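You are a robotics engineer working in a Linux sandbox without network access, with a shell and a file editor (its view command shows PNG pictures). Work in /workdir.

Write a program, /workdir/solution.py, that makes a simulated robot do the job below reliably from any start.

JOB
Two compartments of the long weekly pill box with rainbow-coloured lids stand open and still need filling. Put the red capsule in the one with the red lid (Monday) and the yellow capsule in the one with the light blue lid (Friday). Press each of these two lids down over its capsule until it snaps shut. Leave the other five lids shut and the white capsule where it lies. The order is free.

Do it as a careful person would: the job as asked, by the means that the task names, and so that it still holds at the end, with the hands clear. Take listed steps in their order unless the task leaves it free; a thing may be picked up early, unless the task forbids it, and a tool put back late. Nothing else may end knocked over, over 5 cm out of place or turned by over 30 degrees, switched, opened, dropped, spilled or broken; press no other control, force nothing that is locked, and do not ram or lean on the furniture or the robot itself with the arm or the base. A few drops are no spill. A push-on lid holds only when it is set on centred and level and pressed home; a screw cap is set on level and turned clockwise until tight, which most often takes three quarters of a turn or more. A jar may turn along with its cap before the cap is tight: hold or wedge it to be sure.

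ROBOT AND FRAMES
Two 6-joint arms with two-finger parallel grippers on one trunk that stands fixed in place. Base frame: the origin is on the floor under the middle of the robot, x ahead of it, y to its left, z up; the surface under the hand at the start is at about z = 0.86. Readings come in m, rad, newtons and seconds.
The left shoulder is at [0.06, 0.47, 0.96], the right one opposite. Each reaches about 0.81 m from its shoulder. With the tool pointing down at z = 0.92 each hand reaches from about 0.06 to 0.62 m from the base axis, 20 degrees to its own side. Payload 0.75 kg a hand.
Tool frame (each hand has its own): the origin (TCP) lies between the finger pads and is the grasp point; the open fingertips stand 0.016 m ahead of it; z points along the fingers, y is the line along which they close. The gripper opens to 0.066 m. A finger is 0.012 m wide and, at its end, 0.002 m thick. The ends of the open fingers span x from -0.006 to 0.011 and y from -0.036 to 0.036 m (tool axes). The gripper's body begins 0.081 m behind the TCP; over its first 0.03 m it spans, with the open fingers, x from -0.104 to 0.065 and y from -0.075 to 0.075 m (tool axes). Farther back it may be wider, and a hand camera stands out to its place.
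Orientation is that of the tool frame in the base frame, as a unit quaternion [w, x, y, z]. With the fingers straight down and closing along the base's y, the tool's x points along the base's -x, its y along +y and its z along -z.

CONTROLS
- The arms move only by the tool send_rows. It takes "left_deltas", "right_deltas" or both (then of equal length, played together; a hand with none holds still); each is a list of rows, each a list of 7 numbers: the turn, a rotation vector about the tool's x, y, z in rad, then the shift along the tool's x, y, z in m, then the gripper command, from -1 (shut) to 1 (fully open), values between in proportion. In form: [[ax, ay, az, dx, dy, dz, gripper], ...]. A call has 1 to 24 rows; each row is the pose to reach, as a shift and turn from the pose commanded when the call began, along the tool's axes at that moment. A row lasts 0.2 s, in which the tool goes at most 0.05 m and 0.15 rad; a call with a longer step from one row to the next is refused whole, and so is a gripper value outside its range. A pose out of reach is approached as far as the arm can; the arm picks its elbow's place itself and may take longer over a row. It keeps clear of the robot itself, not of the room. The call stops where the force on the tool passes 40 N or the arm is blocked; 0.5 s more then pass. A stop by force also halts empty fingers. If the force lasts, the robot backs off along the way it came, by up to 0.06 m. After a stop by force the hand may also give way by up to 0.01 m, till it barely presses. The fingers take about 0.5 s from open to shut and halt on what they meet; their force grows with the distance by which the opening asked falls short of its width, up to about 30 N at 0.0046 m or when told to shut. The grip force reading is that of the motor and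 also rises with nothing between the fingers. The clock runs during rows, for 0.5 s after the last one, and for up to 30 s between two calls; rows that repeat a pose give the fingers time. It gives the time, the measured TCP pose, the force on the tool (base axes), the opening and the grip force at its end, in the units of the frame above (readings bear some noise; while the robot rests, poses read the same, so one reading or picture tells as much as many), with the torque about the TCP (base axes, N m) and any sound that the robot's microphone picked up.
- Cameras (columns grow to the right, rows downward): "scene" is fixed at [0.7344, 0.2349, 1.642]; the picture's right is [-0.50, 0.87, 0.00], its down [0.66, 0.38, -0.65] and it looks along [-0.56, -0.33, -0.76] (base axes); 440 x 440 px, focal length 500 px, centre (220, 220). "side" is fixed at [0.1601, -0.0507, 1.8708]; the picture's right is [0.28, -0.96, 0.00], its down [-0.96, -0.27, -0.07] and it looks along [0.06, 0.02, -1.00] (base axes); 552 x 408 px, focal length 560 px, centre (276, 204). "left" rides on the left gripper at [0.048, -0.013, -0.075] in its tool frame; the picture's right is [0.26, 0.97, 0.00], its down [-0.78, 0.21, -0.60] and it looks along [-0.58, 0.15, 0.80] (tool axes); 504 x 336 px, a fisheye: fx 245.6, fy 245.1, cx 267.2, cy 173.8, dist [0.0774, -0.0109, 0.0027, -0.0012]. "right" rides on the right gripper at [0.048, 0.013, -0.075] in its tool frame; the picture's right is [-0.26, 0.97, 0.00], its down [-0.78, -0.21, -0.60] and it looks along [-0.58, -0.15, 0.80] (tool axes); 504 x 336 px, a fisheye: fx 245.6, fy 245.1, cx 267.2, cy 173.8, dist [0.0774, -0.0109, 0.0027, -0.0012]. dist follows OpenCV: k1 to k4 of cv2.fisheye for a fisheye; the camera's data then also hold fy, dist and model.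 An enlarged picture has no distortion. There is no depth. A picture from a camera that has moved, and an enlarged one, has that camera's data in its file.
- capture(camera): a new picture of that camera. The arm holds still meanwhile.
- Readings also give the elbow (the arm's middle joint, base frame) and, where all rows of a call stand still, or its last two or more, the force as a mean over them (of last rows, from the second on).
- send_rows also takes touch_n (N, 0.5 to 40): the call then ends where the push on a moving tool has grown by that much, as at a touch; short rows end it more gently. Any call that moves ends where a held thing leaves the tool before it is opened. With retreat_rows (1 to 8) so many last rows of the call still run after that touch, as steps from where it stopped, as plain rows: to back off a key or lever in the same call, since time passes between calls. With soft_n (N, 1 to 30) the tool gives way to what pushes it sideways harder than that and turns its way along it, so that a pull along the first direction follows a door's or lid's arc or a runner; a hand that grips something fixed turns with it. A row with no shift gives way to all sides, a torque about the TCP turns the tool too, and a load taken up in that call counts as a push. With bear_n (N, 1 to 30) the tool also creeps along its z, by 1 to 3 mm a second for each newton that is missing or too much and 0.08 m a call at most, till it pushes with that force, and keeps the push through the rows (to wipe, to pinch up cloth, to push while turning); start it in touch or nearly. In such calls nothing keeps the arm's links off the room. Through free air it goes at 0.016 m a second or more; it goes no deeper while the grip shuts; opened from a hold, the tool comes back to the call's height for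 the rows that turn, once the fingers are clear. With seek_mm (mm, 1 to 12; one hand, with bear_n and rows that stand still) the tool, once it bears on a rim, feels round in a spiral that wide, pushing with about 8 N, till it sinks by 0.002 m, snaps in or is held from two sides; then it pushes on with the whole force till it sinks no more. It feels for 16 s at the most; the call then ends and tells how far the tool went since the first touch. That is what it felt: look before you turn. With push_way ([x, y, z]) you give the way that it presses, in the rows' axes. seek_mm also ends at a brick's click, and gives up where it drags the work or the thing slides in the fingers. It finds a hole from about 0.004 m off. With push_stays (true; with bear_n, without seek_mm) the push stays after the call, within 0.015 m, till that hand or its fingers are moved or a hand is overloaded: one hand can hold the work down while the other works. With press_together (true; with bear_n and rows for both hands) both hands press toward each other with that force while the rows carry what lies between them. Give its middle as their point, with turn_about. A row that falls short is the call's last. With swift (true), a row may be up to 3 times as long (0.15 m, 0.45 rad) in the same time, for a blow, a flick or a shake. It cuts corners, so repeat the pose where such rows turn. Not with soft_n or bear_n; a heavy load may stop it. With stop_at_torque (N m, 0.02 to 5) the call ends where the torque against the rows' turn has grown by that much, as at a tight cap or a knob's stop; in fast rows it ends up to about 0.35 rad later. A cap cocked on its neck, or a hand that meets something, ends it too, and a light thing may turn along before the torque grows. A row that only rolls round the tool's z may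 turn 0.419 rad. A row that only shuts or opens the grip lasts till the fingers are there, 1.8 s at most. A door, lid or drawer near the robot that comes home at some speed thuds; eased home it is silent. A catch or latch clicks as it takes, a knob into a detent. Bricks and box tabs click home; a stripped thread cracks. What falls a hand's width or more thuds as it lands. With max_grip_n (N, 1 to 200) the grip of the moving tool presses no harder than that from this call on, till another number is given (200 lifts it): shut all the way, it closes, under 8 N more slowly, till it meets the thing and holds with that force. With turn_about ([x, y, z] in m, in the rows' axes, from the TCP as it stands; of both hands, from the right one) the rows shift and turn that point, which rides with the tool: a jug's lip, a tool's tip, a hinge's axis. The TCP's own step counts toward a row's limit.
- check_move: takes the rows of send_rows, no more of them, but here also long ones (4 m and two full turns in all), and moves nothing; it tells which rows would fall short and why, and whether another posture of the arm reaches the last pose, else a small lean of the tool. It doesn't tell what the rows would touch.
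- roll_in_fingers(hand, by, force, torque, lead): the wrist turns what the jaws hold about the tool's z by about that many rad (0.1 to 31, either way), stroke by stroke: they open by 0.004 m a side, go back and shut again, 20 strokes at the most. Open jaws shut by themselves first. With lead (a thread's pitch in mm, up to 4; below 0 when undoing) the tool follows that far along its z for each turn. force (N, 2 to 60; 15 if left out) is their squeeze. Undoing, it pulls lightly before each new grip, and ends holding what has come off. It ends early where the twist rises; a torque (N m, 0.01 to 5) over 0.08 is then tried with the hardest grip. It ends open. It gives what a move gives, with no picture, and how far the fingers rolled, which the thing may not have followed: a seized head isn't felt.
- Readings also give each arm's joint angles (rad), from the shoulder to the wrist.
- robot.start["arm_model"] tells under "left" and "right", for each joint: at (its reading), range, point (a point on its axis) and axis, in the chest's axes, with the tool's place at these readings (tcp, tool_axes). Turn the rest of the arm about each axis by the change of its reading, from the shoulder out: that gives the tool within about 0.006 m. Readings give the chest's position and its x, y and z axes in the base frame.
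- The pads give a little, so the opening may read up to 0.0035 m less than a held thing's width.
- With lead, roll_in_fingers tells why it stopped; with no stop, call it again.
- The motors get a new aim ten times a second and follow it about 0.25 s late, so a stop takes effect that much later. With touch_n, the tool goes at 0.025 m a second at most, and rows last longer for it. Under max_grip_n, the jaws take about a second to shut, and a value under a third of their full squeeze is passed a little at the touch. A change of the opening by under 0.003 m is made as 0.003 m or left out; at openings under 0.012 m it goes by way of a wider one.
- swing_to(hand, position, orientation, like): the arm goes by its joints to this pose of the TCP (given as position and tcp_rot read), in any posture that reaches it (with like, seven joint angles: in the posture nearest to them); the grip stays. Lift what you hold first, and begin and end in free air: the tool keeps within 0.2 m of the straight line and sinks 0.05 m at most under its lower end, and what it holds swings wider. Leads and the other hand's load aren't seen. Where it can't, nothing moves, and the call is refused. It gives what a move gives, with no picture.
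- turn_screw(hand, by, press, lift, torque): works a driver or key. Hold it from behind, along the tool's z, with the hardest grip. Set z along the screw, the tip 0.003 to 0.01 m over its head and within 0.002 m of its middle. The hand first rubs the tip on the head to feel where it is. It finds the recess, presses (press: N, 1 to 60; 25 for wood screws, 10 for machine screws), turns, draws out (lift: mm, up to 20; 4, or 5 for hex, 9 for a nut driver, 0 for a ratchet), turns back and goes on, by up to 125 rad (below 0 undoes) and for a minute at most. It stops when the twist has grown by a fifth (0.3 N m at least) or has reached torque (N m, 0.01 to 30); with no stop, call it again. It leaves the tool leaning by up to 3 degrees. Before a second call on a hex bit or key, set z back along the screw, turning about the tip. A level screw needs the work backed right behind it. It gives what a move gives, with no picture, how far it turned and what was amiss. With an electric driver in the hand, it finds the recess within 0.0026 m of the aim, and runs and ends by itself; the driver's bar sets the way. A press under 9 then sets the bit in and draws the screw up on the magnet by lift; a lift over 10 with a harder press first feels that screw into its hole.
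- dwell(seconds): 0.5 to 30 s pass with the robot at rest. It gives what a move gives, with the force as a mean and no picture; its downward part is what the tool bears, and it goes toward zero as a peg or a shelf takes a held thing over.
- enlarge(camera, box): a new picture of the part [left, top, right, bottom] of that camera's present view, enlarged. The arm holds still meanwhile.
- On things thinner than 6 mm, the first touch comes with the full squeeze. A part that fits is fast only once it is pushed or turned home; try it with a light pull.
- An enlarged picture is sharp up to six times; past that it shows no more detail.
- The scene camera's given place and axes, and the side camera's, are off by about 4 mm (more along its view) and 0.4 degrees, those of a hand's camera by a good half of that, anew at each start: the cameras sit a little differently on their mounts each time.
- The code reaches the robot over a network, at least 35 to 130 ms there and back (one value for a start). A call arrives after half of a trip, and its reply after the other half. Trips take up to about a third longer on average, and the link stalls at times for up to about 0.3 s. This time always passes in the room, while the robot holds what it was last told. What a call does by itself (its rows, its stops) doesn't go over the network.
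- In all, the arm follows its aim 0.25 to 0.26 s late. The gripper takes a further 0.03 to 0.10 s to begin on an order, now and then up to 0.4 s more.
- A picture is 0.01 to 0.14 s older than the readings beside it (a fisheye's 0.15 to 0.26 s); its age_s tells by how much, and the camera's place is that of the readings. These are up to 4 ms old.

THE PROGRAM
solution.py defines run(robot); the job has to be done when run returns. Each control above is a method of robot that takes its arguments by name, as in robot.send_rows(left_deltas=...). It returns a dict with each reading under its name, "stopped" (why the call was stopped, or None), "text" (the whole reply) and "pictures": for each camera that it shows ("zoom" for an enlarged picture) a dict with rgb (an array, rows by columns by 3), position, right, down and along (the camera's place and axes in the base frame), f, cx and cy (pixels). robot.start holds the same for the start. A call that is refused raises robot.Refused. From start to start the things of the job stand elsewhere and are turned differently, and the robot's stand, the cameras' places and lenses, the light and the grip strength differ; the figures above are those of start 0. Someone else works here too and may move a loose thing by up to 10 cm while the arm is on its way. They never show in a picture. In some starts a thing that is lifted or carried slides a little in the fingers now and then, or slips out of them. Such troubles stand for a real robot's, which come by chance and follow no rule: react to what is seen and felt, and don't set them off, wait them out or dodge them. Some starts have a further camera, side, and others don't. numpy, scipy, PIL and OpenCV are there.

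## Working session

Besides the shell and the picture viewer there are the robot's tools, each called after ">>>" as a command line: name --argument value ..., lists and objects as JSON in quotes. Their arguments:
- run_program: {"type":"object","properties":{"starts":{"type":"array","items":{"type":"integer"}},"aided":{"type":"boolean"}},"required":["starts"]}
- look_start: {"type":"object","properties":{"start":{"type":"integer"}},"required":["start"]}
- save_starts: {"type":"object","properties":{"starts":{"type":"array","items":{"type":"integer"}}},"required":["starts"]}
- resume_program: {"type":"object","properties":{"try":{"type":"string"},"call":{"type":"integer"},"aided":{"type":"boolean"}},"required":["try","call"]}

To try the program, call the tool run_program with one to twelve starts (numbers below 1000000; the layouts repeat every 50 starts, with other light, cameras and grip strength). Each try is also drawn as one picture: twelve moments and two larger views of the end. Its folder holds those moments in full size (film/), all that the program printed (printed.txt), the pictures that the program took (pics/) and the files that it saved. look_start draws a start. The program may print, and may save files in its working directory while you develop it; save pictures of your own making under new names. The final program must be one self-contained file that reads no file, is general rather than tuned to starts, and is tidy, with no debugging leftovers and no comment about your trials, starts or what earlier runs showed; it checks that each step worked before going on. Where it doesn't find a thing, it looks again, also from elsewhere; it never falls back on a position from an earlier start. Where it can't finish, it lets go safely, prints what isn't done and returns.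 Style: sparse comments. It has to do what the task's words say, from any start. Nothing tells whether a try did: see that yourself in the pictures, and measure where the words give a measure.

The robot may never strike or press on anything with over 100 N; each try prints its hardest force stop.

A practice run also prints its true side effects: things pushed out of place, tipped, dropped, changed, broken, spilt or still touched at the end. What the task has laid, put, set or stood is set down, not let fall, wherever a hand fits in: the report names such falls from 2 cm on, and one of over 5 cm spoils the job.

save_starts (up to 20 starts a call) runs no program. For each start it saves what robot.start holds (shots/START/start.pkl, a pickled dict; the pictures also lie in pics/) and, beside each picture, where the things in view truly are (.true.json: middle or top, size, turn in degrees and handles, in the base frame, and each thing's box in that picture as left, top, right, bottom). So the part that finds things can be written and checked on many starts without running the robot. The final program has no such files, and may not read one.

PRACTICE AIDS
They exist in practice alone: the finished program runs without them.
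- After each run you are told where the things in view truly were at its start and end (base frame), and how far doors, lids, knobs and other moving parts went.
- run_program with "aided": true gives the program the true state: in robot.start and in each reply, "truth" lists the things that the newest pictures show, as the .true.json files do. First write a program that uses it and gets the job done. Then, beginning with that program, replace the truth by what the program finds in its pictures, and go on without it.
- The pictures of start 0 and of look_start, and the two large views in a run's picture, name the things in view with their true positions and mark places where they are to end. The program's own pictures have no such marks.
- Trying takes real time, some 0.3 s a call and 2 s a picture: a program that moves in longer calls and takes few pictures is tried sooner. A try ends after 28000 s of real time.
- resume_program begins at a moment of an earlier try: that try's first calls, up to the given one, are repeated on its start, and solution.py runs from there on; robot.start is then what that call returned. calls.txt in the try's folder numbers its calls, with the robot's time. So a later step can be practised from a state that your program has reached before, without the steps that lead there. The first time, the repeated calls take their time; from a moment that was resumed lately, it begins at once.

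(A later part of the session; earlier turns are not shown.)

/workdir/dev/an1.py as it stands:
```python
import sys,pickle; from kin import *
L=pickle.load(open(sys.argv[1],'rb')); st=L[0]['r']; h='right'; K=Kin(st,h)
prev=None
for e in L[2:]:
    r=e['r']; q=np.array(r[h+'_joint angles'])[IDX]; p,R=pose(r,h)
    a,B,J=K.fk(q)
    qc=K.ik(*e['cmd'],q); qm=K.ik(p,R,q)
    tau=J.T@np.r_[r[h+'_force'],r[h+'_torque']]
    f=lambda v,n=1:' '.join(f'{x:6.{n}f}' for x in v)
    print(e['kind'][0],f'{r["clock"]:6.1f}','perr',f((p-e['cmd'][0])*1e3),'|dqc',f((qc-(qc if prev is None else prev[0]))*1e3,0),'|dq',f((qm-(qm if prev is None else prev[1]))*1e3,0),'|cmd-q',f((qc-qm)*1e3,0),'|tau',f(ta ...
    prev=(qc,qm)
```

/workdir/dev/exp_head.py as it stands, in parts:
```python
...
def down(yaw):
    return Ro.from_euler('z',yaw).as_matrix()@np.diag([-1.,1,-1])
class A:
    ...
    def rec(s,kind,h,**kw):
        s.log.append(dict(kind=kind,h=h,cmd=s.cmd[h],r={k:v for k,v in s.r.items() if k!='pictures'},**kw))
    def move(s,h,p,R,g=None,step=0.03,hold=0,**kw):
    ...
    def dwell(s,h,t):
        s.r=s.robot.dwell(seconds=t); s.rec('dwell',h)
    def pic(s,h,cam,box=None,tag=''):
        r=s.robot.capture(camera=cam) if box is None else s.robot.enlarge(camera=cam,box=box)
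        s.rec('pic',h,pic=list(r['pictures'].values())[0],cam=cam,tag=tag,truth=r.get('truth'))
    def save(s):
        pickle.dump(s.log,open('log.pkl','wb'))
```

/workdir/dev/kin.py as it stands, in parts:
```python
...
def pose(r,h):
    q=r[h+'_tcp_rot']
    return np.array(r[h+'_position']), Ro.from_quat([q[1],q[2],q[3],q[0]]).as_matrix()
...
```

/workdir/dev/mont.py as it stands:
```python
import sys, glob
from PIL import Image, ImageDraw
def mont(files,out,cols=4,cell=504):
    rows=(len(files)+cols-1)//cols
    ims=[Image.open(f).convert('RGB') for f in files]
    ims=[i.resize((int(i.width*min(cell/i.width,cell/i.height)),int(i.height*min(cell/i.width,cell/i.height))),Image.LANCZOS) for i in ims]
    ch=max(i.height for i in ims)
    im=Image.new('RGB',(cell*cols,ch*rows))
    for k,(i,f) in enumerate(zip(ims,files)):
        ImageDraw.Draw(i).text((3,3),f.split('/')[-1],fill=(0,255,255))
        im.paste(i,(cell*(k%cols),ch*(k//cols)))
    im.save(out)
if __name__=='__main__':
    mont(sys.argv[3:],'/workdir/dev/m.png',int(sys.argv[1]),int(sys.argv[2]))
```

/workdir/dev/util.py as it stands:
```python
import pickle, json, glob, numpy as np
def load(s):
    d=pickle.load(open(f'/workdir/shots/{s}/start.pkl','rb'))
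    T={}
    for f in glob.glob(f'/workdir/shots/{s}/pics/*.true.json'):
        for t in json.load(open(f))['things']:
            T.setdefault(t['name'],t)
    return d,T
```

```bash
cd /workdir; cat dev/exp_head.py - > solution.py <<'E'
def run(robot):
    a=A(robot)
    T={t['name']:t for t in robot.start['truth']}
    b=np.array(T['weekly pill box']['centre']); yaw=np.radians(T['weekly pill box']['yaw'])
    h='right'
    a.move('left',[0.25,0.35,1.1],down(0))
    def sw(h,p,R):
        q=Ro.from_matrix(R).as_quat()
        try:
            a.r=robot.swing_to(hand=h,position=[float(v) for v in p],orientation=[float(q[3]),*map(float,q[:3])]); a.cmd[h]=(np.array(p),R); a.rec('swing',h)
            print('swing',np.array(a.r[h+'_position'])-p,a.r['clock'],a.r['text'].splitlines()[-1])
        except Exception as e: print(e)
    sw(h,[0.35,-0.2,1.03],down(0))
    for y,off,z in ((0,[0,0],0.98),(0,[0,0.06],0.96),(0,[0,-0.06],0.96),(1.5,[0,0.05],0.96),(1.5,[0,-0.02],0.96),(2.7,[0,0.03],0.96),(3.1,[0,0.08],0.96),(1.5,[-0.05,0],1.0),(0,[-0.05,0],1.0),(-1.4,[0,0.05],0.96),(-1.4,[0,-0.02],0.96)):
        a.move(h,[b[0]+off[0],b[1]+off[1],z],down(y),g=1)
        a.dwell(h,0.5)
        a.pic(h,h); a.pic(h,h,[140,0,390,220])
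    # finger profile seen by the other hand
    sw(h,[0.33,-0.30,1.05],down(0))
    sw('left',[0.30,0.06,1.00],down(np.pi/2))
    a.move('left',[0.30,0.06,1.00],down(np.pi/2),g=-1)
    Rr=Ro.from_euler('x',0.9).as_matrix()@down(np.pi/2)
    sw(h,[0.30,-0.06,1.02],Rr)
    a.dwell(h,0.5)
    a.pic(h,h); a.pic(h,h,[160,40,380,260])
    a.move('left',[0.30,0.06,1.00],down(0),g=-1)
    a.dwell(h,0.5)
    a.pic(h,h); a.pic(h,h,[160,40,380,260])
    a.save()
E
```

```text
(no output)
```

>>> run_program --starts '[2]' --aided true

```text
start 2: the program ran to its end; ended at 53 s after 57 calls; force stops 0; side effects: none; picture: runs/005_start2/film.png
truly, at the start (base frame, m): iron capsule middle [0.447, 0.039, 0.864], turned 157.0 degrees; monday compartment top [0.425, -0.032, 0.863], turned -99.0 degrees; monday lid middle [0.458, -0.037, 0.904], turned to 120.0 degrees (shut 0.0, open 120.0); fish oil capsule middle [0.344, -0.151, 0.864], turned 45.0 degrees; friday compartment top [0.408, -0.151, 0.863], turned -99.0 degrees; friday lid middle [0.44, -0.156, 0.904], turned to 120.0 degrees (shut 0.0, open 120.0); sunday lid middle [0.396, -0.21, 0.884], turned to -0.0 degrees (shut 0.0, open 120.0); saturday lid middle [0.4, -0.18, 0.884], turned to -0.0 degrees (shut 0.0, open 120.0); thursday lid middle [0.409, -0.121, 0.884], turned to -0.0 degrees (shut 0.0, open 120.0); weekly pill box middle [0.412, -0.121, 0.871], turned -99.0 degrees; wednesday lid middle [0.413, -0.091, 0.884], turned to -0.0 degrees (shut 0.0, open 120.0); magnesium capsule middle [0.34, -0.35, 0.864], turned -90.0 degrees; tuesday lid middle [0.418, -0.061, 0.884], turned to -0.0 degrees (shut 0.0, open 120.0); silver bangle middle [0.515, -0.33, 0.864], turned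 -90.0 degrees; right glasses arm middle [0.566, -0.193, 0.873], turned to -0.0 degrees (shut 0.0, open 88.0); left glasses arm middle [0.565, -0.185, 0.869], turned to -0.0 degrees (shut 0.0, open 88.0)
truly, at the end (base frame, m): iron capsule middle [0.447, 0.039, 0.864], turned 157.0 degrees; monday compartment top [0.425, -0.032, 0.863], turned -99.0 degrees; monday lid middle [0.458, -0.037, 0.904], turned to 120.0 degrees (shut 0.0, open 120.0); fish oil capsule middle [0.344, -0.151, 0.864], turned 45.0 degrees; friday compartment top [0.408, -0.151, 0.863], turned -99.0 degrees; friday lid middle [0.44, -0.156, 0.904], turned to 120.0 degrees (shut 0.0, open 120.0); wednesday lid middle [0.413, -0.091, 0.884], turned to -0.0 degrees (shut 0.0, open 120.0); tuesday lid middle [0.418, -0.061, 0.884], turned to -0.0 degrees (shut 0.0, open 120.0); thursday lid middle [0.409, -0.121, 0.884], turned to -0.0 degrees (shut 0.0, open 120.0); weekly pill box middle [0.412, -0.121, 0.871], turned -99.0 degrees; saturday lid middle [0.4, -0.18, 0.884], turned to -0.0 degrees (shut 0.0, open 120.0); sunday lid middle [0.396, -0.21, 0.884], turned to -0.0 degrees (shut 0.0, open 120.0); water jug middle [0.57, 0.03, 0.932], turned 110.0 degrees; heated hair roller middle [0.535, 0.235, 0.891], turned -90.0 degrees; middle top bench drawer middle [0.387, -0.02, 0.703], slid to 0.0 (shut 0.0, open 0.36); left glasses arm middle [0.565, -0.185, 0.869], turned to -0.0 degrees (shut 0.0, open 88.0)
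truly, parts that move: monday lid turns from 0 (shut) to 120 (open) degrees: 120 at the start, 120 to 120 on the way, 120 at the end; friday lid turns from 0 (shut) to 120 (open) degrees: 120 at the start, 120 to 120 on the way, 120 at the end; sunday lid turns from 0 (shut) to 120 (open) degrees: -0 at the start, -0 to -0 on the way, -0 at the end; saturday lid turns from 0 (shut) to 120 (open) degrees: -0 at the start, -0 to -0 on the way, -0 at the end; thursday lid turns from 0 (shut) to 120 (open) degrees: -0 at the start, -0 to -0 on the way, -0 at the end; wednesday lid turns from 0 (shut) to 120 (open) degrees: -0 at the start, -0 to -0 on the way, -0 at the end; tuesday lid turns from 0 (shut) to 120 (open) degrees: -0 at the start, -0 to -0 on the way, -0 at the end; right glasses arm turns from 0 (shut) to 88 (open) degrees: -0 at the start, -0 to -0 on the way, -0 at the end
swing [ 0.0002 -0.0016  0.0015] 3.7 chest axes: [[1.0, 0.0, 0.0], [0.0, 1.0, 0.0], [0.0, 0.0, 1.0]]
swing [ 0.0031  0.0035 -0.0089] 41.6 chest axes: [[1.0, 0.0, 0.0], [0.0, 1.0, 0.0], [0.0, 0.0, 1.0]]
swing [-0.0008  0.0036 -0.0057] 43.9 chest axes: [[1.0, 0.0, 0.0], [0.0, 1.0, 0.0], [0.0, 0.0, 1.0]]
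swing [ 0.0004 -0.0012 -0.0005] 47.3 chest axes: [[1.0, 0.0, 0.0], [0.0, 1.0, 0.0], [0.0, 0.0, 1.0]]
```

```bash
cd /workdir/runs/005_start2/pics; ls | grep png | tr '\n' ' '; python3 /workdir/dev/mont.py 4 504 $(ls *_zoom.png | head -11) $(ls *_right.png | tail -2) $(ls *_zoom.png | tail -2)
```

```text
000_left.png 000_right.png 000_scene.png 000_side.png 006_right.png 007_zoom.png 010_right.png 011_zoom.png 015_right.png 016_zoom.png 020_right.png 021_zoom.png 024_right.png 025_zoom.png 029_right.png 030_zoom.png 033_right.png 034_zoom.png 038_right.png 039_zoom.png 043_right.png 044_zoom.png 047_right.png 048_zoom.png 052_right.png 053_zoom.png 060_right.png 061_zoom.png 065_right.png 066_zoom.png 
```

View /workdir/dev/m.png

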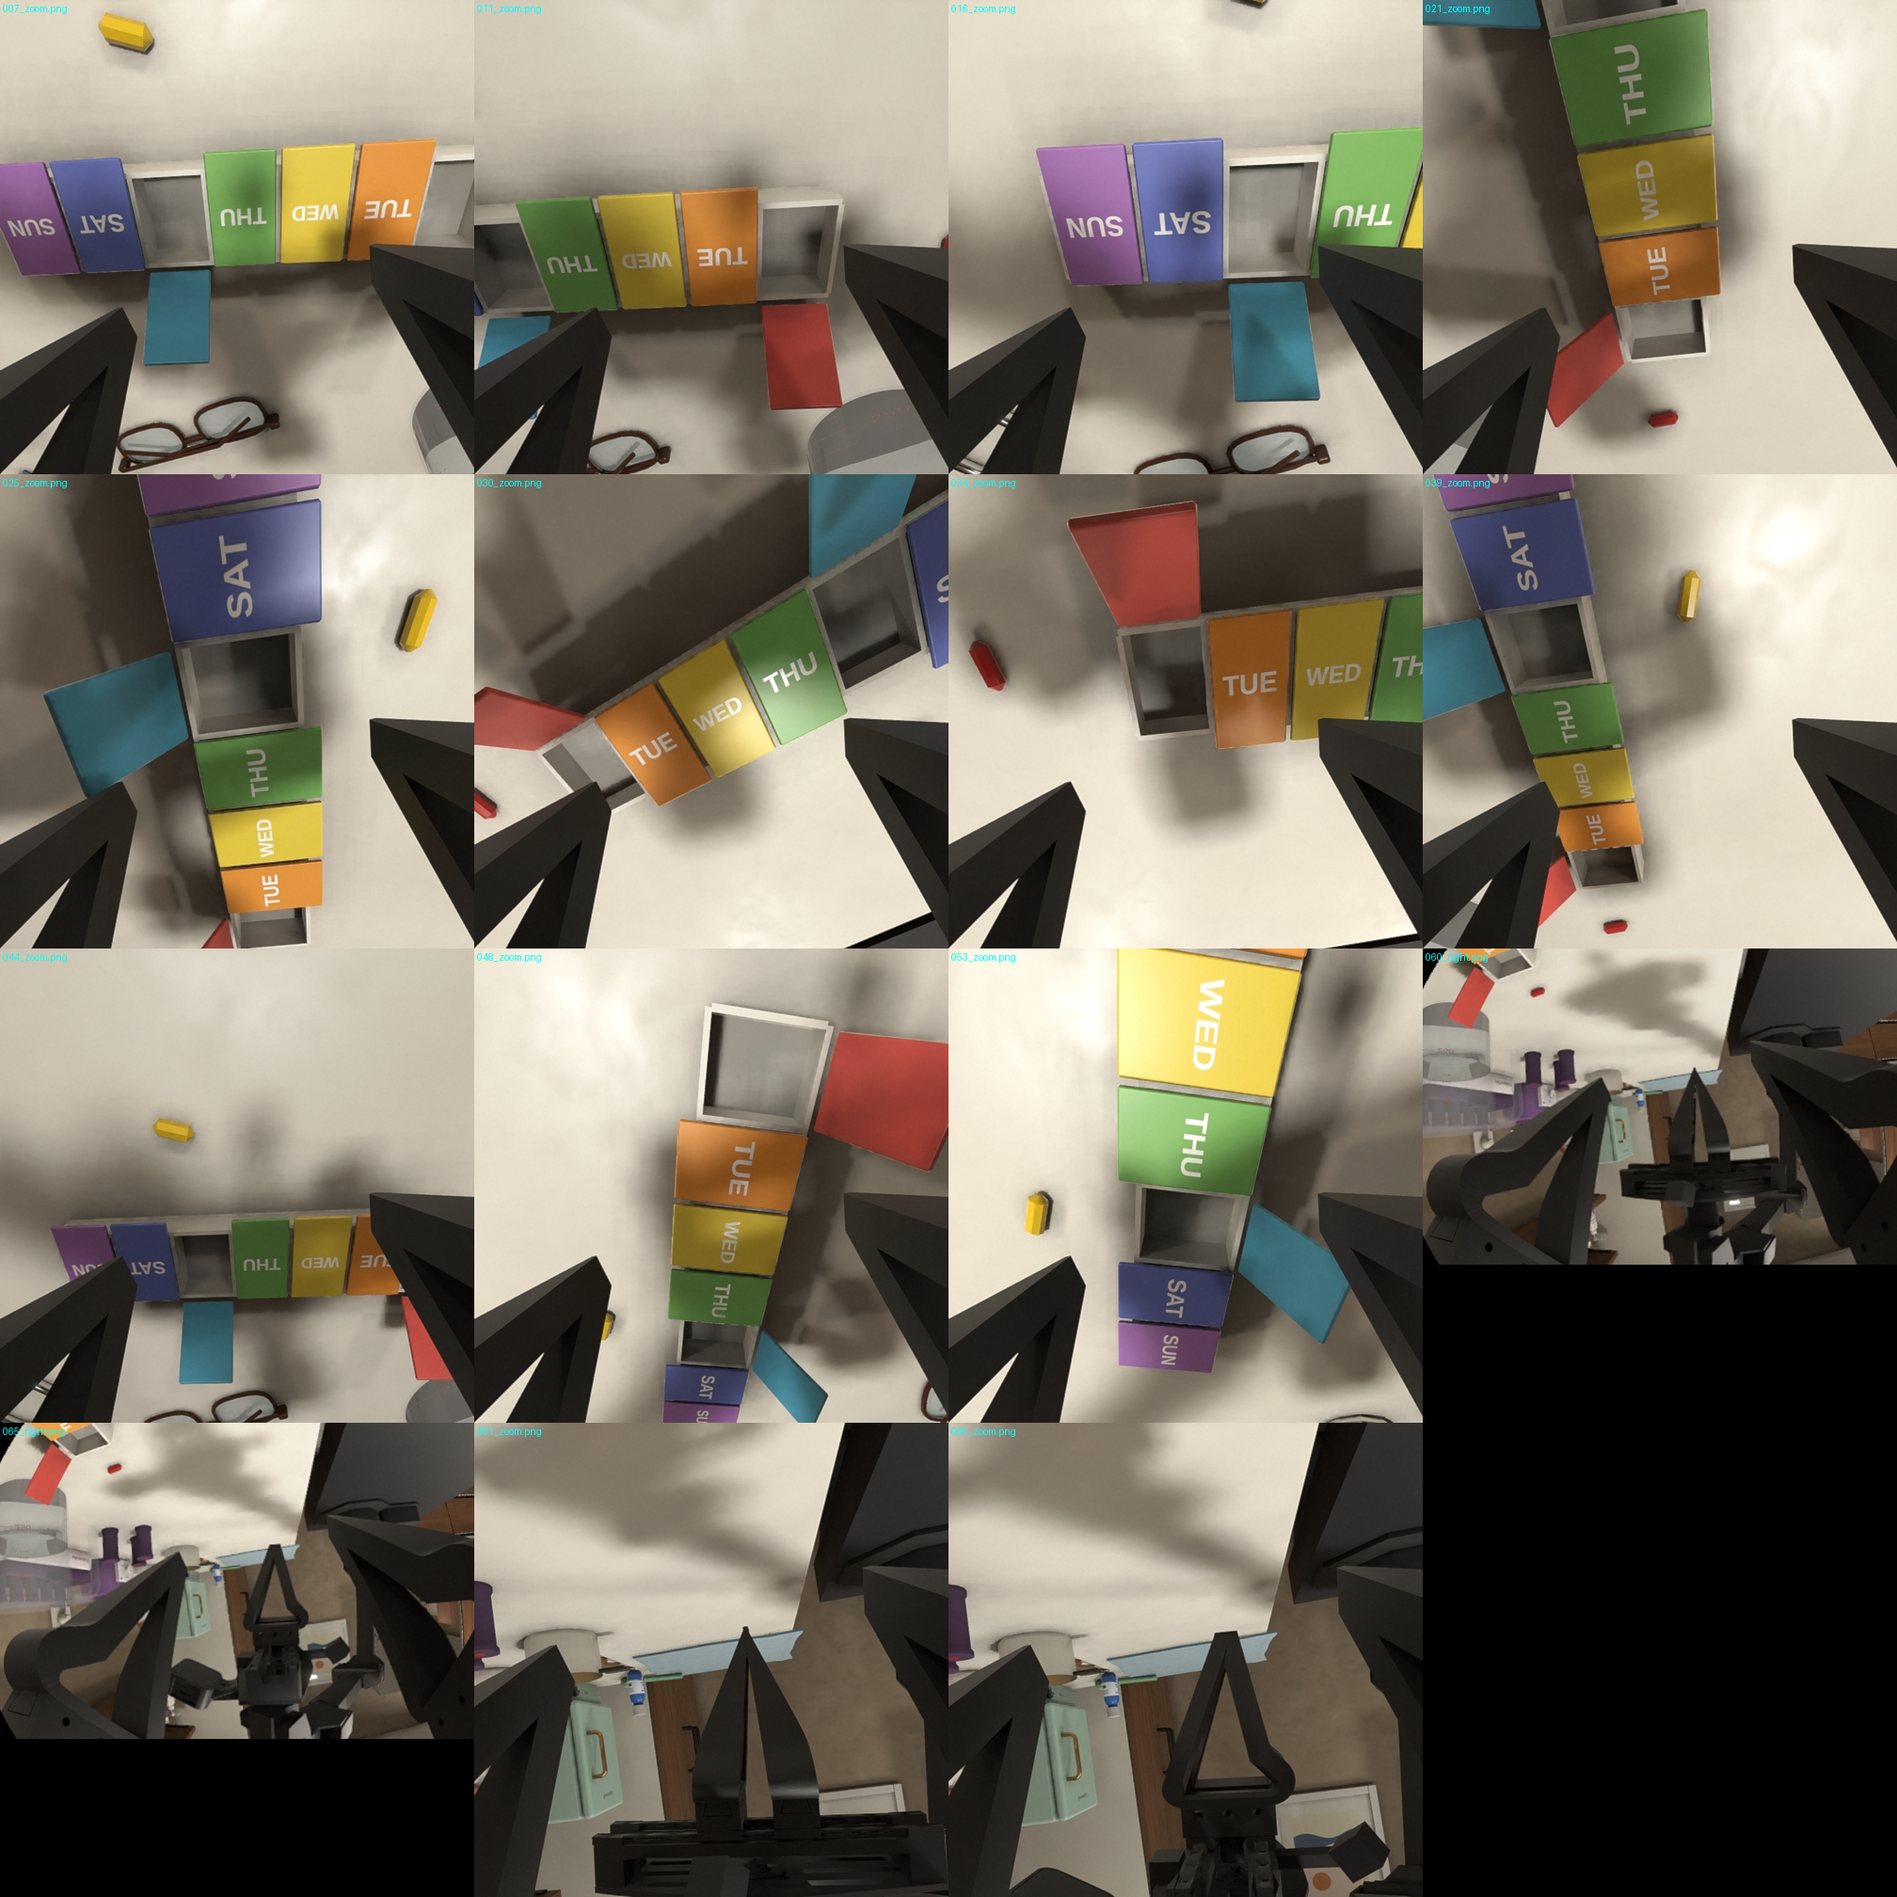

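```bash
cd /workdir/dev; cat > col.py <<'E'
from util import *
import cv2
from collections import defaultdict
def proj(c,P):
    X=(np.atleast_2d(P)-c['position'])@np.array([c['right'],c['down'],c['along']]).T
    return np.c_[c['cx']+c['f']*X[:,0]/X[:,2],c['cy']+c['f']*X[:,1]/X[:,2]]
def balance(rgb):
    px=rgb[::3,::3].reshape(-1,3).astype(np.float32)
    v=px.max(1); s=1-px.min(1)/np.maximum(v,1)
    ok=(s<0.4)&(v<250)
    ok&=v>np.percentile(v[ok],65)
    w=np.median(px[ok]/px[ok].mean(1,keepdims=True),0)
    return w
S=defaultdict(list)
for s in range(40):
    d,T=load(s)
    for cam in ('scene','side'):
        c=d['pictures'][cam]; w=balance(c['rgb'])
        img=c['rgb']/w/255
        hsv=cv2.cvtColor(img.astype(np.float32),cv2.COLOR_RGB2HSV)
        for t in json.load(open(f'../shots/{s}/pics/000_{cam}.true.json'))['things']:
            if 'box' in t and (t['name'].endswith('day lid') or 'capsule' in t['name']):
                l,tp,r,b=t['box']; cx,cy=(l+r)/2,(tp+b)/2
                k=1 if 'capsule' in t['name'] else 4
                p=hsv[max(0,int(cy-k)):int(cy+k+1),max(0,int(cx-k)):int(cx+k+1)].reshape(-1,3)
                p=p[p[:,1]>=np.percentile(p[:,1],60)]
                m=np.median(np.c_[(p[:,0]+30)%360-30,p[:,1:]],0)
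                if m[2]>0.2: S[t['name']].append(m)
        S['white'].append(w)
np.set_printoptions(precision=2,suppress=True,linewidth=200)
for k,v in S.items():
    v=np.array(v); print(f'{k:20s}',len(v),*[np.percentile(v[:,i],[0,5,50,95,100]) for i in range(3)])
E
python3 col.py
```

```text
iron capsule         66 [  1.27   1.78   4.28   8.91 113.63] [0.17 0.61 0.73 0.86 0.99] [0.2  0.24 0.43 0.71 0.77]
monday lid           80 [ 2.39  2.81  3.98  9.88 31.19] [0.29 0.35 0.6  0.63 0.66] [0.45 0.53 0.67 0.84 0.94]
fish oil capsule     73 [40.63 42.81 46.29 49.17 52.63] [0.37 0.61 0.75 0.93 0.99] [0.27 0.31 0.61 0.85 0.96]
friday lid           80 [194.2  195.67 199.59 206.28 250.11] [0.25 0.33 0.53 0.59 0.6 ] [0.28 0.39 0.63 0.84 0.9 ]
sunday lid           71 [263.33 269.   275.12 283.74 291.84] [0.2  0.27 0.35 0.39 0.4 ] [0.38 0.41 0.74 0.94 1.02]
saturday lid         73 [230.42 230.64 231.8  234.49 237.16] [0.27 0.32 0.43 0.48 0.48] [0.33 0.45 0.76 0.97 1.02]
thursday lid         80 [ 82.08 100.24 105.12 110.25 113.79] [0.21 0.26 0.39 0.43 0.45] [0.51 0.59 0.74 0.9  0.95]
tuesday lid          80 [ 28.49  29.59  32.36  40.19 210.67] [0.1  0.31 0.58 0.67 0.68] [0.73 0.78 0.86 0.92 0.96]
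wednesday lid        80 [51.9  52.44 55.33 71.98 86.17] [0.14 0.32 0.53 0.63 0.64] [0.73 0.79 0.87 0.97 1.  ]
magnesium capsule    63 [ 18.22  21.43  36.93 220.12 235.04] [0.01 0.03 0.08 0.17 0.21] [0.23 0.32 0.56 1.01 1.07]
white                80 [1.   1.05 1.1  1.14 1.15] [0.99 1.   1.01 1.02 1.04] [0.85 0.86 0.89 0.93 0.98]
```

```bash
cd /workdir/dev; python3 an1.py ../runs/005_start2/log.pkl | grep -v '^p' | cut -c1-150 | head -30
cat > an3.py <<'E'
import sys,pickle; from kin import *
L=pickle.load(open(sys.argv[1],'rb'))
for e in L:
    if e['kind']=='pic' and 'model' in e['pic']:
        c=e['pic']; h=e['cam']; p,R=pose(e['r'],h)
        Rc=np.array([c['right'],c['down'],c['along']]).T
        print(R.T@(c['position']-p), (R.T@Rc).T.ravel())
E
python3 an3.py ../runs/005_start2/log.pkl
```

```text
s    3.7 perr    0.2   -1.6    1.5 |dqc      0      0      0      0      0      0 |dq      0      0      0      0      0      0 |cmd-q      1      3  
m    5.1 perr   -0.8   -3.0   -7.1 |dqc     31    373   -391      0     18     31 |dq     31    377   -368     -0      2     31 |cmd-q      1     -1  
d    6.2 perr    0.1   -1.8   -7.6 |dqc      0      0     -0     -0      0     -0 |dq      0      6     -8      0      2      0 |cmd-q      1     -7  
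m    7.6 perr   -0.8   -3.8   -7.2 |dqc     79    205   -288      0     83     79 |dq     78    194   -271     -0     79     78 |cmd-q      2      3  
d    8.7 perr   -0.3   -3.3   -7.5 |dqc      0      0     -0     -0      0     -0 |dq     -1      4     -5      3      2     -1 |cmd-q      3     -0  
m   10.3 perr    0.9    3.0  -19.2 |dqc   -173   -345    579     -0   -234   -173 |dq   -164   -292    538     -2   -217   -160 |cmd-q     -6    -52  
d   11.4 perr    0.3    2.3  -19.3 |dqc      0      0     -0     -0      0      0 |dq     -0     -3      5     -0     -2     -0 |cmd-q     -5    -49  
m   14.6 perr   -0.6   -3.0   -7.7 |dqc    161    306   -509     -1    204  -1339 |dq    152    259   -478      5    192  -1342 |cmd-q      3     -3  
d   15.7 perr   -0.6   -2.9   -7.9 |dqc      0      0     -0      0      0      0 |dq      1      5     -7     -2      7      1 |cmd-q      3     -8  
m   17.1 perr   -1.6    3.9  -22.1 |dqc    -96   -212    361     -0   -149    -96 |dq    -86   -163    330      1   -137    -88 |cmd-q     -8    -56  
d   18.2 perr   -1.3    2.9  -22.3 |dqc      0      0     -0     -0      0      0 |dq     -2     -2      3     -0     -2     -2 |cmd-q     -6    -55  
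m   20.8 perr    0.1   -3.1   -6.0 |dqc     71    141   -237     -0     95  -1129 |dq     60     91   -211      0     83  -1136 |cmd-q      5     -5  
d   21.9 perr    0.3   -2.8   -5.8 |dqc      0      0     -0     -0      0      0 |dq      0      2     -3     -0      2     -2 |cmd-q      4     -6  
m   23.3 perr   -1.2   -1.4   -7.8 |dqc     61    205   -367      0    162   -339 |dq     66    208   -368     -1    165   -332 |cmd-q     -0    -10  
d   24.4 perr   -0.6   -0.7   -7.2 |dqc      0      0     -0      0      0      0 |dq     -0      5    -11      1      5     -2 |cmd-q      0    -15  
m   27.6 perr   -0.7    2.7  -20.1 |dqc    -26   -437    614      0   -176   1574 |dq    -22   -406    614      0   -181   1571 |cmd-q     -5    -45  
d   28.7 perr    0.0    1.9  -20.0 |dqc      0     -0      0     -0     -0      0 |dq     -2     -1      1     -0     -0     -2 |cmd-q     -2    -44  
m   31.9 perr   -0.2    0.6  -20.3 |dqc     -0     -0      1      1     -0   1499 |dq     -2     -5      8      2     -4   1491 |cmd-q     -0    -40  
d   33.0 perr   -0.2    0.5  -20.1 |dqc     -0      0     -0      0      0     -0 |dq      0     -1      1     -1     -1      3 |cmd-q     -1    -39  
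m   35.9 perr   -2.8   -0.8   -7.3 |dqc     -9    302   -368      0     65   1391 |dq     -7    271   -365     -1     71   1388 |cmd-q     -3     -8  
d   37.0 perr   -2.6   -0.9   -7.3 |dqc     -0     -0      0     -0     -0     -0 |dq     -2      0     -1      4      0      2 |cmd-q     -1     -8  
m   38.4 perr   -1.6    1.0  -22.6 |dqc    -96   -212    359      0   -148    -96 |dq    -96   -173    350      1   -150    -88 |cmd-q     -2    -47  
d   39.5 perr   -2.1   -0.4  -22.9 |dqc      0      0     -0     -0     -0      0 |dq     -0     -3      7     -2     -1     -2 |cmd-q     -1    -44  
s   41.6 perr    3.1    3.5   -8.9 |dqc   -190   -585    490     -0     96  -1590 |dq   -187   -598    480     -3     92  -1583 |cmd-q     -4    -31  
s   43.9 perr   32.5 -357.4   40.7 |dqc    584    822   -964     -1    142   -987 |dq     -2     -2      4      1      0     -2 |cmd-q    582    793  
m   45.1 perr   32.3 -357.5   40.6 |dqc      0    600  -1208     -0    609     -0 |dq      1      0      0     -2      1      1 |cmd-q    580   1393  
s   47.3 perr    0.4   -1.2   -0.5 |dqc   -333  -1250   2335    979  -1565   -954 |dq    246    143    161    968   -804  -1939 |cmd-q      2      0  
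d   48.4 perr    0.3   -1.2   -0.9 |dqc     -0      0     -0      0      0     -0 |dq     -1      1      0      3      1     -1 |cmd-q      3     -1  
m   51.7 perr    0.0 -121.6   17.7 |dqc -235312  49050 -77554 -802088 -344547 461185 |dq     -0      1      2      1      1     -4 |cmd-q -235309  490
d   52.8 perr   -0.1   -1.6   -2.7 |dqc 235312 -49050  77554 802088 344547 -461185 |dq     -0      1     -0     -1      1      1 |cmd-q      3     -3 
[ 0.0469  0.0136 -0.0733] [-0.2558  0.9668 -0.0002 -0.7758 -0.2055 -0.5966 -0.5768 -0.1525  0.8025]
[ 0.0475  0.0139 -0.0734] [-0.2563  0.9666 -0.0002 -0.774  -0.2054 -0.599  -0.5791 -0.1533  0.8008]
[ 0.0472  0.0133 -0.0732] [-0.2538  0.9672 -0.0014 -0.7759 -0.2045 -0.5969 -0.5777 -0.1503  0.8023]
[ 0.0467  0.0122 -0.0732] [-0.2549  0.967   0.0001 -0.775  -0.2041 -0.598  -0.5783 -0.1526  0.8014]
[ 0.0466  0.0124 -0.0735] [-0.2544  0.9671 -0.0001 -0.7752 -0.204  -0.5978 -0.5781 -0.1519  0.8017]
[ 0.0475  0.0113 -0.0731] [-0.2548  0.967   0.0006 -0.7762 -0.2042 -0.5966 -0.5768 -0.1525  0.8026]
[ 0.048   0.0117 -0.0732] [-0.2557  0.9668  0.0007 -0.7765 -0.205  -0.5959 -0.576  -0.1529  0.8031]
[ 0.0465  0.0122 -0.0735] [-0.2567  0.9665  0.0013 -0.7753 -0.2051 -0.5973 -0.577  -0.1543  0.802 ]
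[ 0.0473  0.0135 -0.0735] [-0.2562  0.9665 -0.0017 -0.7751 -0.2066 -0.597  -0.5774 -0.1517  0.8022]
[ 0.0486  0.0133 -0.0731] [-0.2558  0.9668 -0.0016 -0.7753 -0.2062 -0.597  -0.5775 -0.1515  0.8023]
[ 0.0485  0.0131 -0.0736] [-0.2549  0.9669 -0.0011 -0.7768 -0.2054 -0.5953 -0.5758 -0.1509  0.8036]
[ 0.0486  0.012  -0.0733] [-0.2532  0.9674 -0.0005 -0.7763 -0.2034 -0.5967 -0.5773 -0.1507  0.8024]
[ 0.0482  0.0124 -0.073 ] [-0.2549  0.9669  0.0009 -0.7756 -0.2039 -0.5974 -0.5774 -0.1531  0.802 ]
```

```bash
cd /workdir/dev; cat > tips.py <<'E'
from util import *
from kin import pose
import cv2
from PIL import Image
for h in ('left','right'):
    acc=[]
    for s in range(40):
        d,T=load(s); c=d['pictures'][h]; p,R=pose(d,h)
        g=c['rgb'].astype(float).max(2)
        acc.append(g<70)
        if s<12: print(h,s,R.T@(c['position']-p))
    m=np.mean(acc,0)
    Image.fromarray((m*255).astype(np.uint8)).resize((1008,672),Image.NEAREST).save(f'mean_{h}.png')
tiles=[]
for s in range(12):
    d,T=load(s); c=d['pictures']['right']['rgb']
    tiles.append(np.hstack([c[130:180,165:215],c[90:140,325:375]]))
im=np.vstack([np.hstack(tiles[i*3:i*3+3]) for i in range(4)])
Image.fromarray(im).resize((im.shape[1]*6,im.shape[0]*6),Image.NEAREST).save('tips.png')
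E
python3 tips.py; python3 mont.py 2 1008 mean_left.png mean_right.png
```

```text
left 0 [ 0.0478 -0.0122 -0.0751]
left 1 [ 0.0482 -0.0129 -0.075 ]
left 2 [ 0.0473 -0.0126 -0.0751]
left 3 [ 0.0479 -0.0126 -0.075 ]
left 4 [ 0.0484 -0.0126 -0.0751]
left 5 [ 0.0474 -0.0123 -0.0753]
left 6 [ 0.0474 -0.0131 -0.0752]
left 7 [ 0.0473 -0.0129 -0.0754]
left 8 [ 0.0475 -0.0129 -0.0751]
left 9 [ 0.0471 -0.0124 -0.075 ]
left 10 [ 0.0478 -0.0131 -0.075 ]
left 11 [ 0.0482 -0.0134 -0.0741]
right 0 [ 0.0485  0.0134 -0.0738]
right 1 [ 0.0475  0.0116 -0.0736]
right 2 [ 0.0472  0.0133 -0.0733]
right 3 [ 0.0481  0.0118 -0.0736]
right 4 [ 0.0477  0.0119 -0.074 ]
right 5 [ 0.0475  0.0135 -0.0739]
right 6 [ 0.0468  0.0119 -0.0737]
right 7 [ 0.0469  0.0126 -0.0738]
right 8 [ 0.0471  0.0126 -0.0741]
right 9 [ 0.0477  0.0141 -0.0731]
right 10 [ 0.047   0.0121 -0.074 ]
right 11 [ 0.0466  0.0124 -0.0732]
```

View /workdir/dev/m.png

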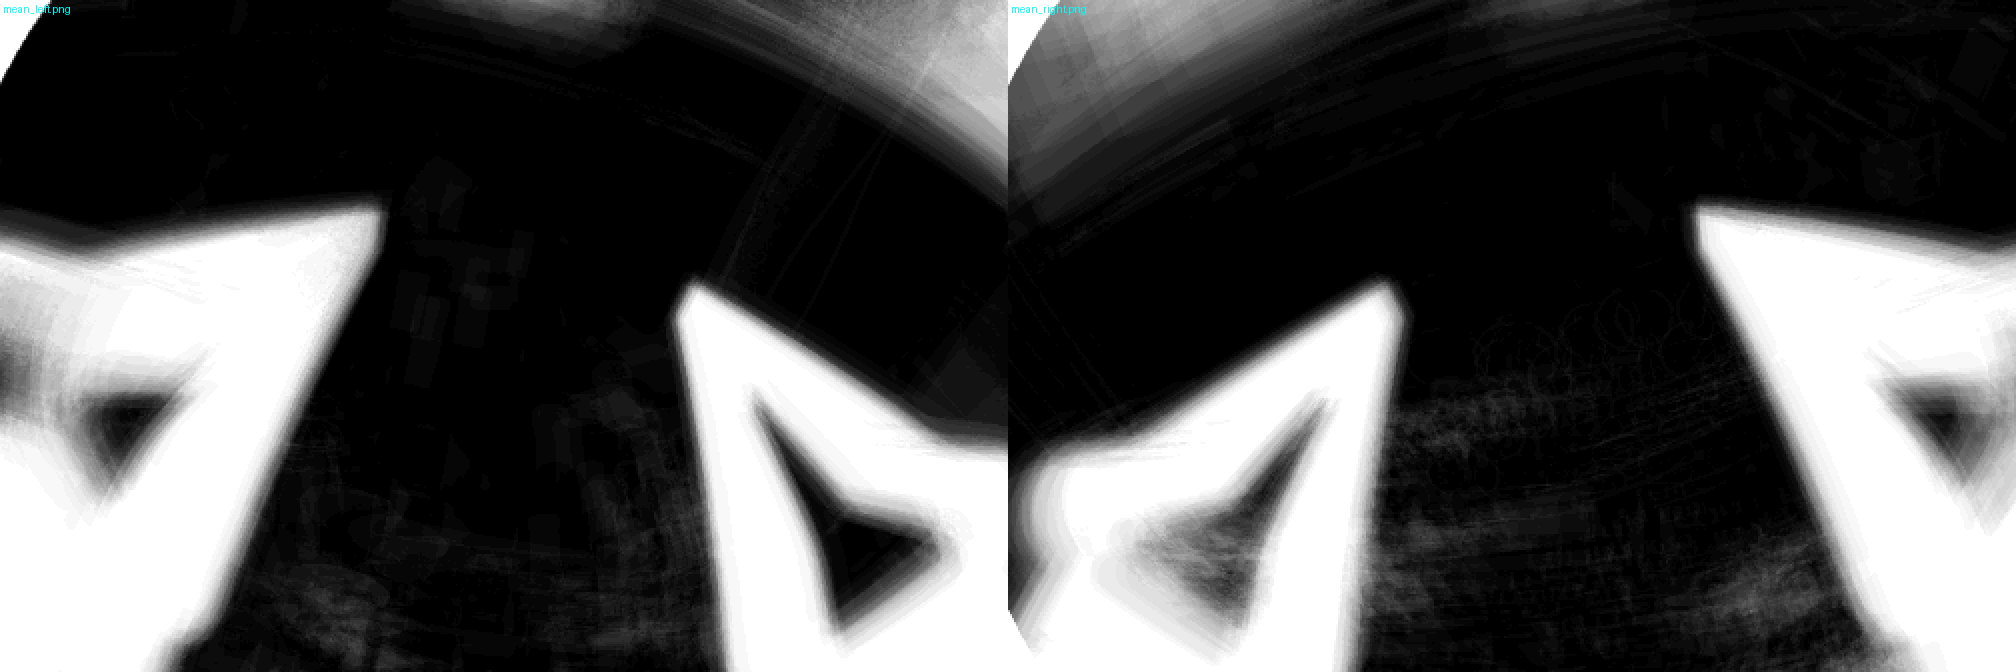

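```bash
cd /workdir/dev; cat > lay.py <<'E'
from util import *
SH={'L':np.array([0.06,0.47]),'R':np.array([0.06,-0.47])}
for s in range(40):
    d,T=load(s)
    w=np.array(T['magnesium capsule']['centre'][:2]); jug=w+[0.23,0.38]
    if 'water jug' in T: assert np.allclose(jug,T['water jug']['centre'][:2],atol=0.002)
    red=np.array(T['iron capsule']['centre'][:2]); yel=np.array(T['fish oil capsule']['centre'][:2])
    mon=np.array(T['monday compartment']['top'][:2]); fri=np.array(T['friday compartment']['top'][:2])
    yaw=np.radians(T['monday compartment']['yaw']); u=np.array([np.cos(yaw),np.sin(yaw)]); v=np.array([-u[1],u[0]]); c=mon+0.09*u
    n=np.linalg.norm
    def bd(p):
        a=abs((p-c)@u)-0.106; b=abs((p-c)@v)-0.02
        return np.hypot(max(a,0),max(b,0))
    f=lambda p:f'{n(p-SH["L"]):.2f}/{n(p-SH["R"]):.2f}'
    print(f'{s:2d} reach red {f(red)} mon {f(mon)} | yel {f(yel)} fri {f(fri)} | jug gap red {n(red-jug)-0.06:.3f} yel {n(yel-jug)-0.06:.3f} mon {n(mon-jug)-0.06:.3f} monlid {n(mon+0.055*v-jug)-0.06:.3f} frilid {n(fri+0.055*v-jug)-0.06:.3f}| box gap {bd(red):.3f} {bd(yel):.3f} white {n(yel-w):.3f}')
E
python3 lay.py
```

```text
 0 reach red 0.39/0.73 mon 0.44/0.65 | yel 0.85/0.42 fri 0.51/0.53 | jug gap red 0.181 yel 0.386 mon 0.184 monlid 0.137 frilid 0.224| box gap 0.071 0.290 white 0.109
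 1 reach red 0.48/0.85 mon 0.75/0.53 | yel 0.78/0.38 fri 0.63/0.55 | jug gap red 0.160 yel 0.357 mon 0.208 monlid 0.258 frilid 0.233| box gap 0.253 0.131 white 0.053
 2 reach red 0.58/0.64 mon 0.62/0.57 | yel 0.68/0.43 fri 0.71/0.47 | jug gap red 0.063 yel 0.230 mon 0.098 monlid 0.055 frilid 0.158| box gap 0.058 0.041 white 0.199
 3 reach red 0.53/0.64 mon 0.81/0.39 | yel 0.95/0.36 fri 0.71/0.47 | jug gap red 0.153 yel 0.433 mon 0.315 monlid 0.346 frilid 0.259| box gap 0.139 0.134 white 0.071
 4 reach red 0.50/0.61 mon 0.65/0.50 | yel 0.75/0.46 fri 0.54/0.50 | jug gap red 0.165 yel 0.290 mon 0.226 monlid 0.281 frilid 0.311| box gap 0.090 0.085 white 0.105
 5 reach red 0.44/0.66 mon 0.77/0.36 | yel 0.97/0.39 fri 0.68/0.46 | jug gap red 0.239 yel 0.424 mon 0.332 monlid 0.362 frilid 0.273| box gap 0.187 0.183 white 0.094
 6 reach red 0.39/0.64 mon 0.59/0.53 | yel 0.76/0.49 fri 0.65/0.41 | jug gap red 0.252 yel 0.220 mon 0.174 monlid 0.155 frilid 0.273| box gap 0.177 0.134 white 0.170
 7 reach red 0.36/0.67 mon 0.65/0.37 | yel 0.72/0.54 fri 0.70/0.43 | jug gap red 0.259 yel 0.165 mon 0.337 monlid 0.303 frilid 0.213| box gap 0.304 0.040 white 0.221
 8 reach red 0.42/0.71 mon 0.74/0.36 | yel 0.93/0.41 fri 0.73/0.47 | jug gap red 0.234 yel 0.373 mon 0.335 monlid 0.328 frilid 0.208| box gap 0.308 0.175 white 0.071
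 9 reach red 0.42/0.68 mon 0.54/0.53 | yel 0.81/0.31 fri 0.66/0.48 | jug gap red 0.237 yel 0.421 mon 0.254 monlid 0.200 frilid 0.197| box gap 0.128 0.130 white 0.071
10 reach red 0.54/0.53 mon 0.59/0.41 | yel 0.95/0.37 fri 0.66/0.44 | jug gap red 0.196 yel 0.405 mon 0.307 monlid 0.277 frilid 0.179| box gap 0.095 0.240 white 0.103
11 reach red 0.37/0.69 mon 0.62/0.54 | yel 0.84/0.38 fri 0.50/0.56 | jug gap red 0.244 yel 0.354 mon 0.161 monlid 0.215 frilid 0.257| box gap 0.084 0.225 white 0.063
12 reach red 0.44/0.76 mon 0.66/0.38 | yel 0.77/0.29 fri 0.72/0.44 | jug gap red 0.146 yel 0.400 mon 0.327 monlid 0.289 frilid 0.208| box gap 0.363 0.092 white 0.077
13 reach red 0.45/0.66 mon 0.73/0.56 | yel 0.89/0.31 fri 0.71/0.45 | jug gap red 0.224 yel 0.422 mon 0.129 monlid 0.159 frilid 0.262| box gap 0.256 0.162 white 0.045
14 reach red 0.46/0.79 mon 0.65/0.45 | yel 0.71/0.40 fri 0.64/0.57 | jug gap red 0.136 yel 0.360 mon 0.310 monlid 0.311 frilid 0.192| box gap 0.205 0.038 white 0.088
15 reach red 0.40/0.81 mon 0.48/0.53 | yel 0.80/0.34 fri 0.50/0.61 | jug gap red 0.155 yel 0.411 mon 0.291 monlid 0.297 frilid 0.180| box gap 0.153 0.304 white 0.031
16 reach red 0.44/0.76 mon 0.68/0.37 | yel 0.87/0.40 fri 0.61/0.49 | jug gap red 0.144 yel 0.362 mon 0.330 monlid 0.347 frilid 0.240| box gap 0.209 0.191 white 0.088
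17 reach red 0.46/0.65 mon 0.65/0.62 | yel 0.67/0.47 fri 0.60/0.52 | jug gap red 0.161 yel 0.260 mon 0.113 monlid 0.156 frilid 0.241| box gap 0.139 0.050 white 0.133
18 reach red 0.52/0.57 mon 0.55/0.49 | yel 0.94/0.39 fri 0.67/0.42 | jug gap red 0.167 yel 0.379 mon 0.236 monlid 0.182 frilid 0.189| box gap 0.064 0.193 white 0.109
19 reach red 0.40/0.70 mon 0.61/0.54 | yel 0.80/0.40 fri 0.49/0.58 | jug gap red 0.182 yel 0.360 mon 0.188 monlid 0.242 frilid 0.254| box gap 0.071 0.187 white 0.061
20 reach red 0.40/0.67 mon 0.72/0.48 | yel 0.80/0.36 fri 0.60/0.54 | jug gap red 0.213 yel 0.345 mon 0.218 monlid 0.263 frilid 0.218| box gap 0.129 0.102 white 0.039
21 reach red 0.38/0.69 mon 0.66/0.50 | yel 0.85/0.35 fri 0.64/0.40 | jug gap red 0.232 yel 0.388 mon 0.186 monlid 0.214 frilid 0.318| box gap 0.267 0.189 white 0.043
22 reach red 0.50/0.76 mon 0.50/0.59 | yel 0.72/0.49 fri 0.61/0.51 | jug gap red 0.119 yel 0.236 mon 0.224 monlid 0.170 frilid 0.180| box gap 0.145 0.029 white 0.160
23 reach red 0.40/0.79 mon 0.69/0.59 | yel 0.77/0.37 fri 0.62/0.51 | jug gap red 0.225 yel 0.356 mon 0.139 monlid 0.183 frilid 0.263| box gap 0.299 0.152 white 0.067
24 reach red 0.52/0.62 mon 0.76/0.38 | yel 0.79/0.47 fri 0.64/0.42 | jug gap red 0.132 yel 0.208 mon 0.277 monlid 0.329 frilid 0.311| box gap 0.147 0.084 white 0.181
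25 reach red 0.48/0.76 mon 0.57/0.57 | yel 0.92/0.33 fri 0.63/0.45 | jug gap red 0.137 yel 0.402 mon 0.130 monlid 0.091 frilid 0.195| box gap 0.178 0.232 white 0.062
26 reach red 0.50/0.69 mon 0.69/0.41 | yel 0.82/0.39 fri 0.61/0.53 | jug gap red 0.098 yel 0.334 mon 0.277 monlid 0.303 frilid 0.208| box gap 0.094 0.107 white 0.066
27 reach red 0.49/0.64 mon 0.66/0.39 | yel 0.89/0.41 fri 0.66/0.49 | jug gap red 0.139 yel 0.375 mon 0.309 monlid 0.298 frilid 0.179| box gap 0.169 0.214 white 0.113
28 reach red 0.41/0.64 mon 0.64/0.51 | yel 0.83/0.34 fri 0.53/0.60 | jug gap red 0.221 yel 0.421 mon 0.213 monlid 0.256 frilid 0.206| box gap 0.058 0.206 white 0.054
29 reach red 0.36/0.72 mon 0.70/0.52 | yel 0.76/0.41 fri 0.59/0.51 | jug gap red 0.219 yel 0.331 mon 0.218 monlid 0.272 frilid 0.279| box gap 0.196 0.093 white 0.058
30 reach red 0.47/0.70 mon 0.83/0.38 | yel 0.85/0.29 fri 0.71/0.43 | jug gap red 0.195 yel 0.417 mon 0.328 monlid 0.370 frilid 0.311| box gap 0.235 0.070 white 0.071
31 reach red 0.56/0.68 mon 0.62/0.54 | yel 0.73/0.52 fri 0.53/0.52 | jug gap red 0.050 yel 0.185 mon 0.158 monlid 0.207 frilid 0.273| box gap 0.128 0.089 white 0.202
32 reach red 0.44/0.74 mon 0.66/0.52 | yel 0.74/0.53 fri 0.54/0.52 | jug gap red 0.171 yel 0.245 mon 0.243 monlid 0.298 frilid 0.327| box gap 0.184 0.079 white 0.142
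33 reach red 0.42/0.74 mon 0.68/0.44 | yel 0.82/0.41 fri 0.56/0.50 | jug gap red 0.160 yel 0.316 mon 0.253 monlid 0.303 frilid 0.282| box gap 0.171 0.124 white 0.087
34 reach red 0.34/0.70 mon 0.46/0.58 | yel 0.62/0.41 fri 0.58/0.55 | jug gap red 0.252 yel 0.326 mon 0.238 monlid 0.194 frilid 0.138| box gap 0.108 0.115 white 0.150
35 reach red 0.44/0.79 mon 0.60/0.45 | yel 0.89/0.31 fri 0.53/0.57 | jug gap red 0.146 yel 0.442 mon 0.260 monlid 0.292 frilid 0.211| box gap 0.146 0.270 white 0.073
36 reach red 0.57/0.66 mon 0.66/0.37 | yel 0.86/0.41 fri 0.74/0.41 | jug gap red 0.059 yel 0.297 mon 0.307 monlid 0.265 frilid 0.196| box gap 0.255 0.052 white 0.106
37 reach red 0.49/0.78 mon 0.54/0.67 | yel 0.68/0.54 fri 0.55/0.56 | jug gap red 0.067 yel 0.197 mon 0.076 monlid 0.068 frilid 0.188| box gap 0.088 0.113 white 0.188
38 reach red 0.52/0.73 mon 0.78/0.46 | yel 0.81/0.52 fri 0.70/0.39 | jug gap red 0.134 yel 0.198 mon 0.244 monlid 0.297 frilid 0.347| box gap 0.324 0.047 white 0.189
39 reach red 0.55/0.59 mon 0.72/0.51 | yel 0.73/0.57 fri 0.65/0.44 | jug gap red 0.187 yel 0.166 mon 0.219 monlid 0.268 frilid 0.333| box gap 0.133 0.035 white 0.218
```

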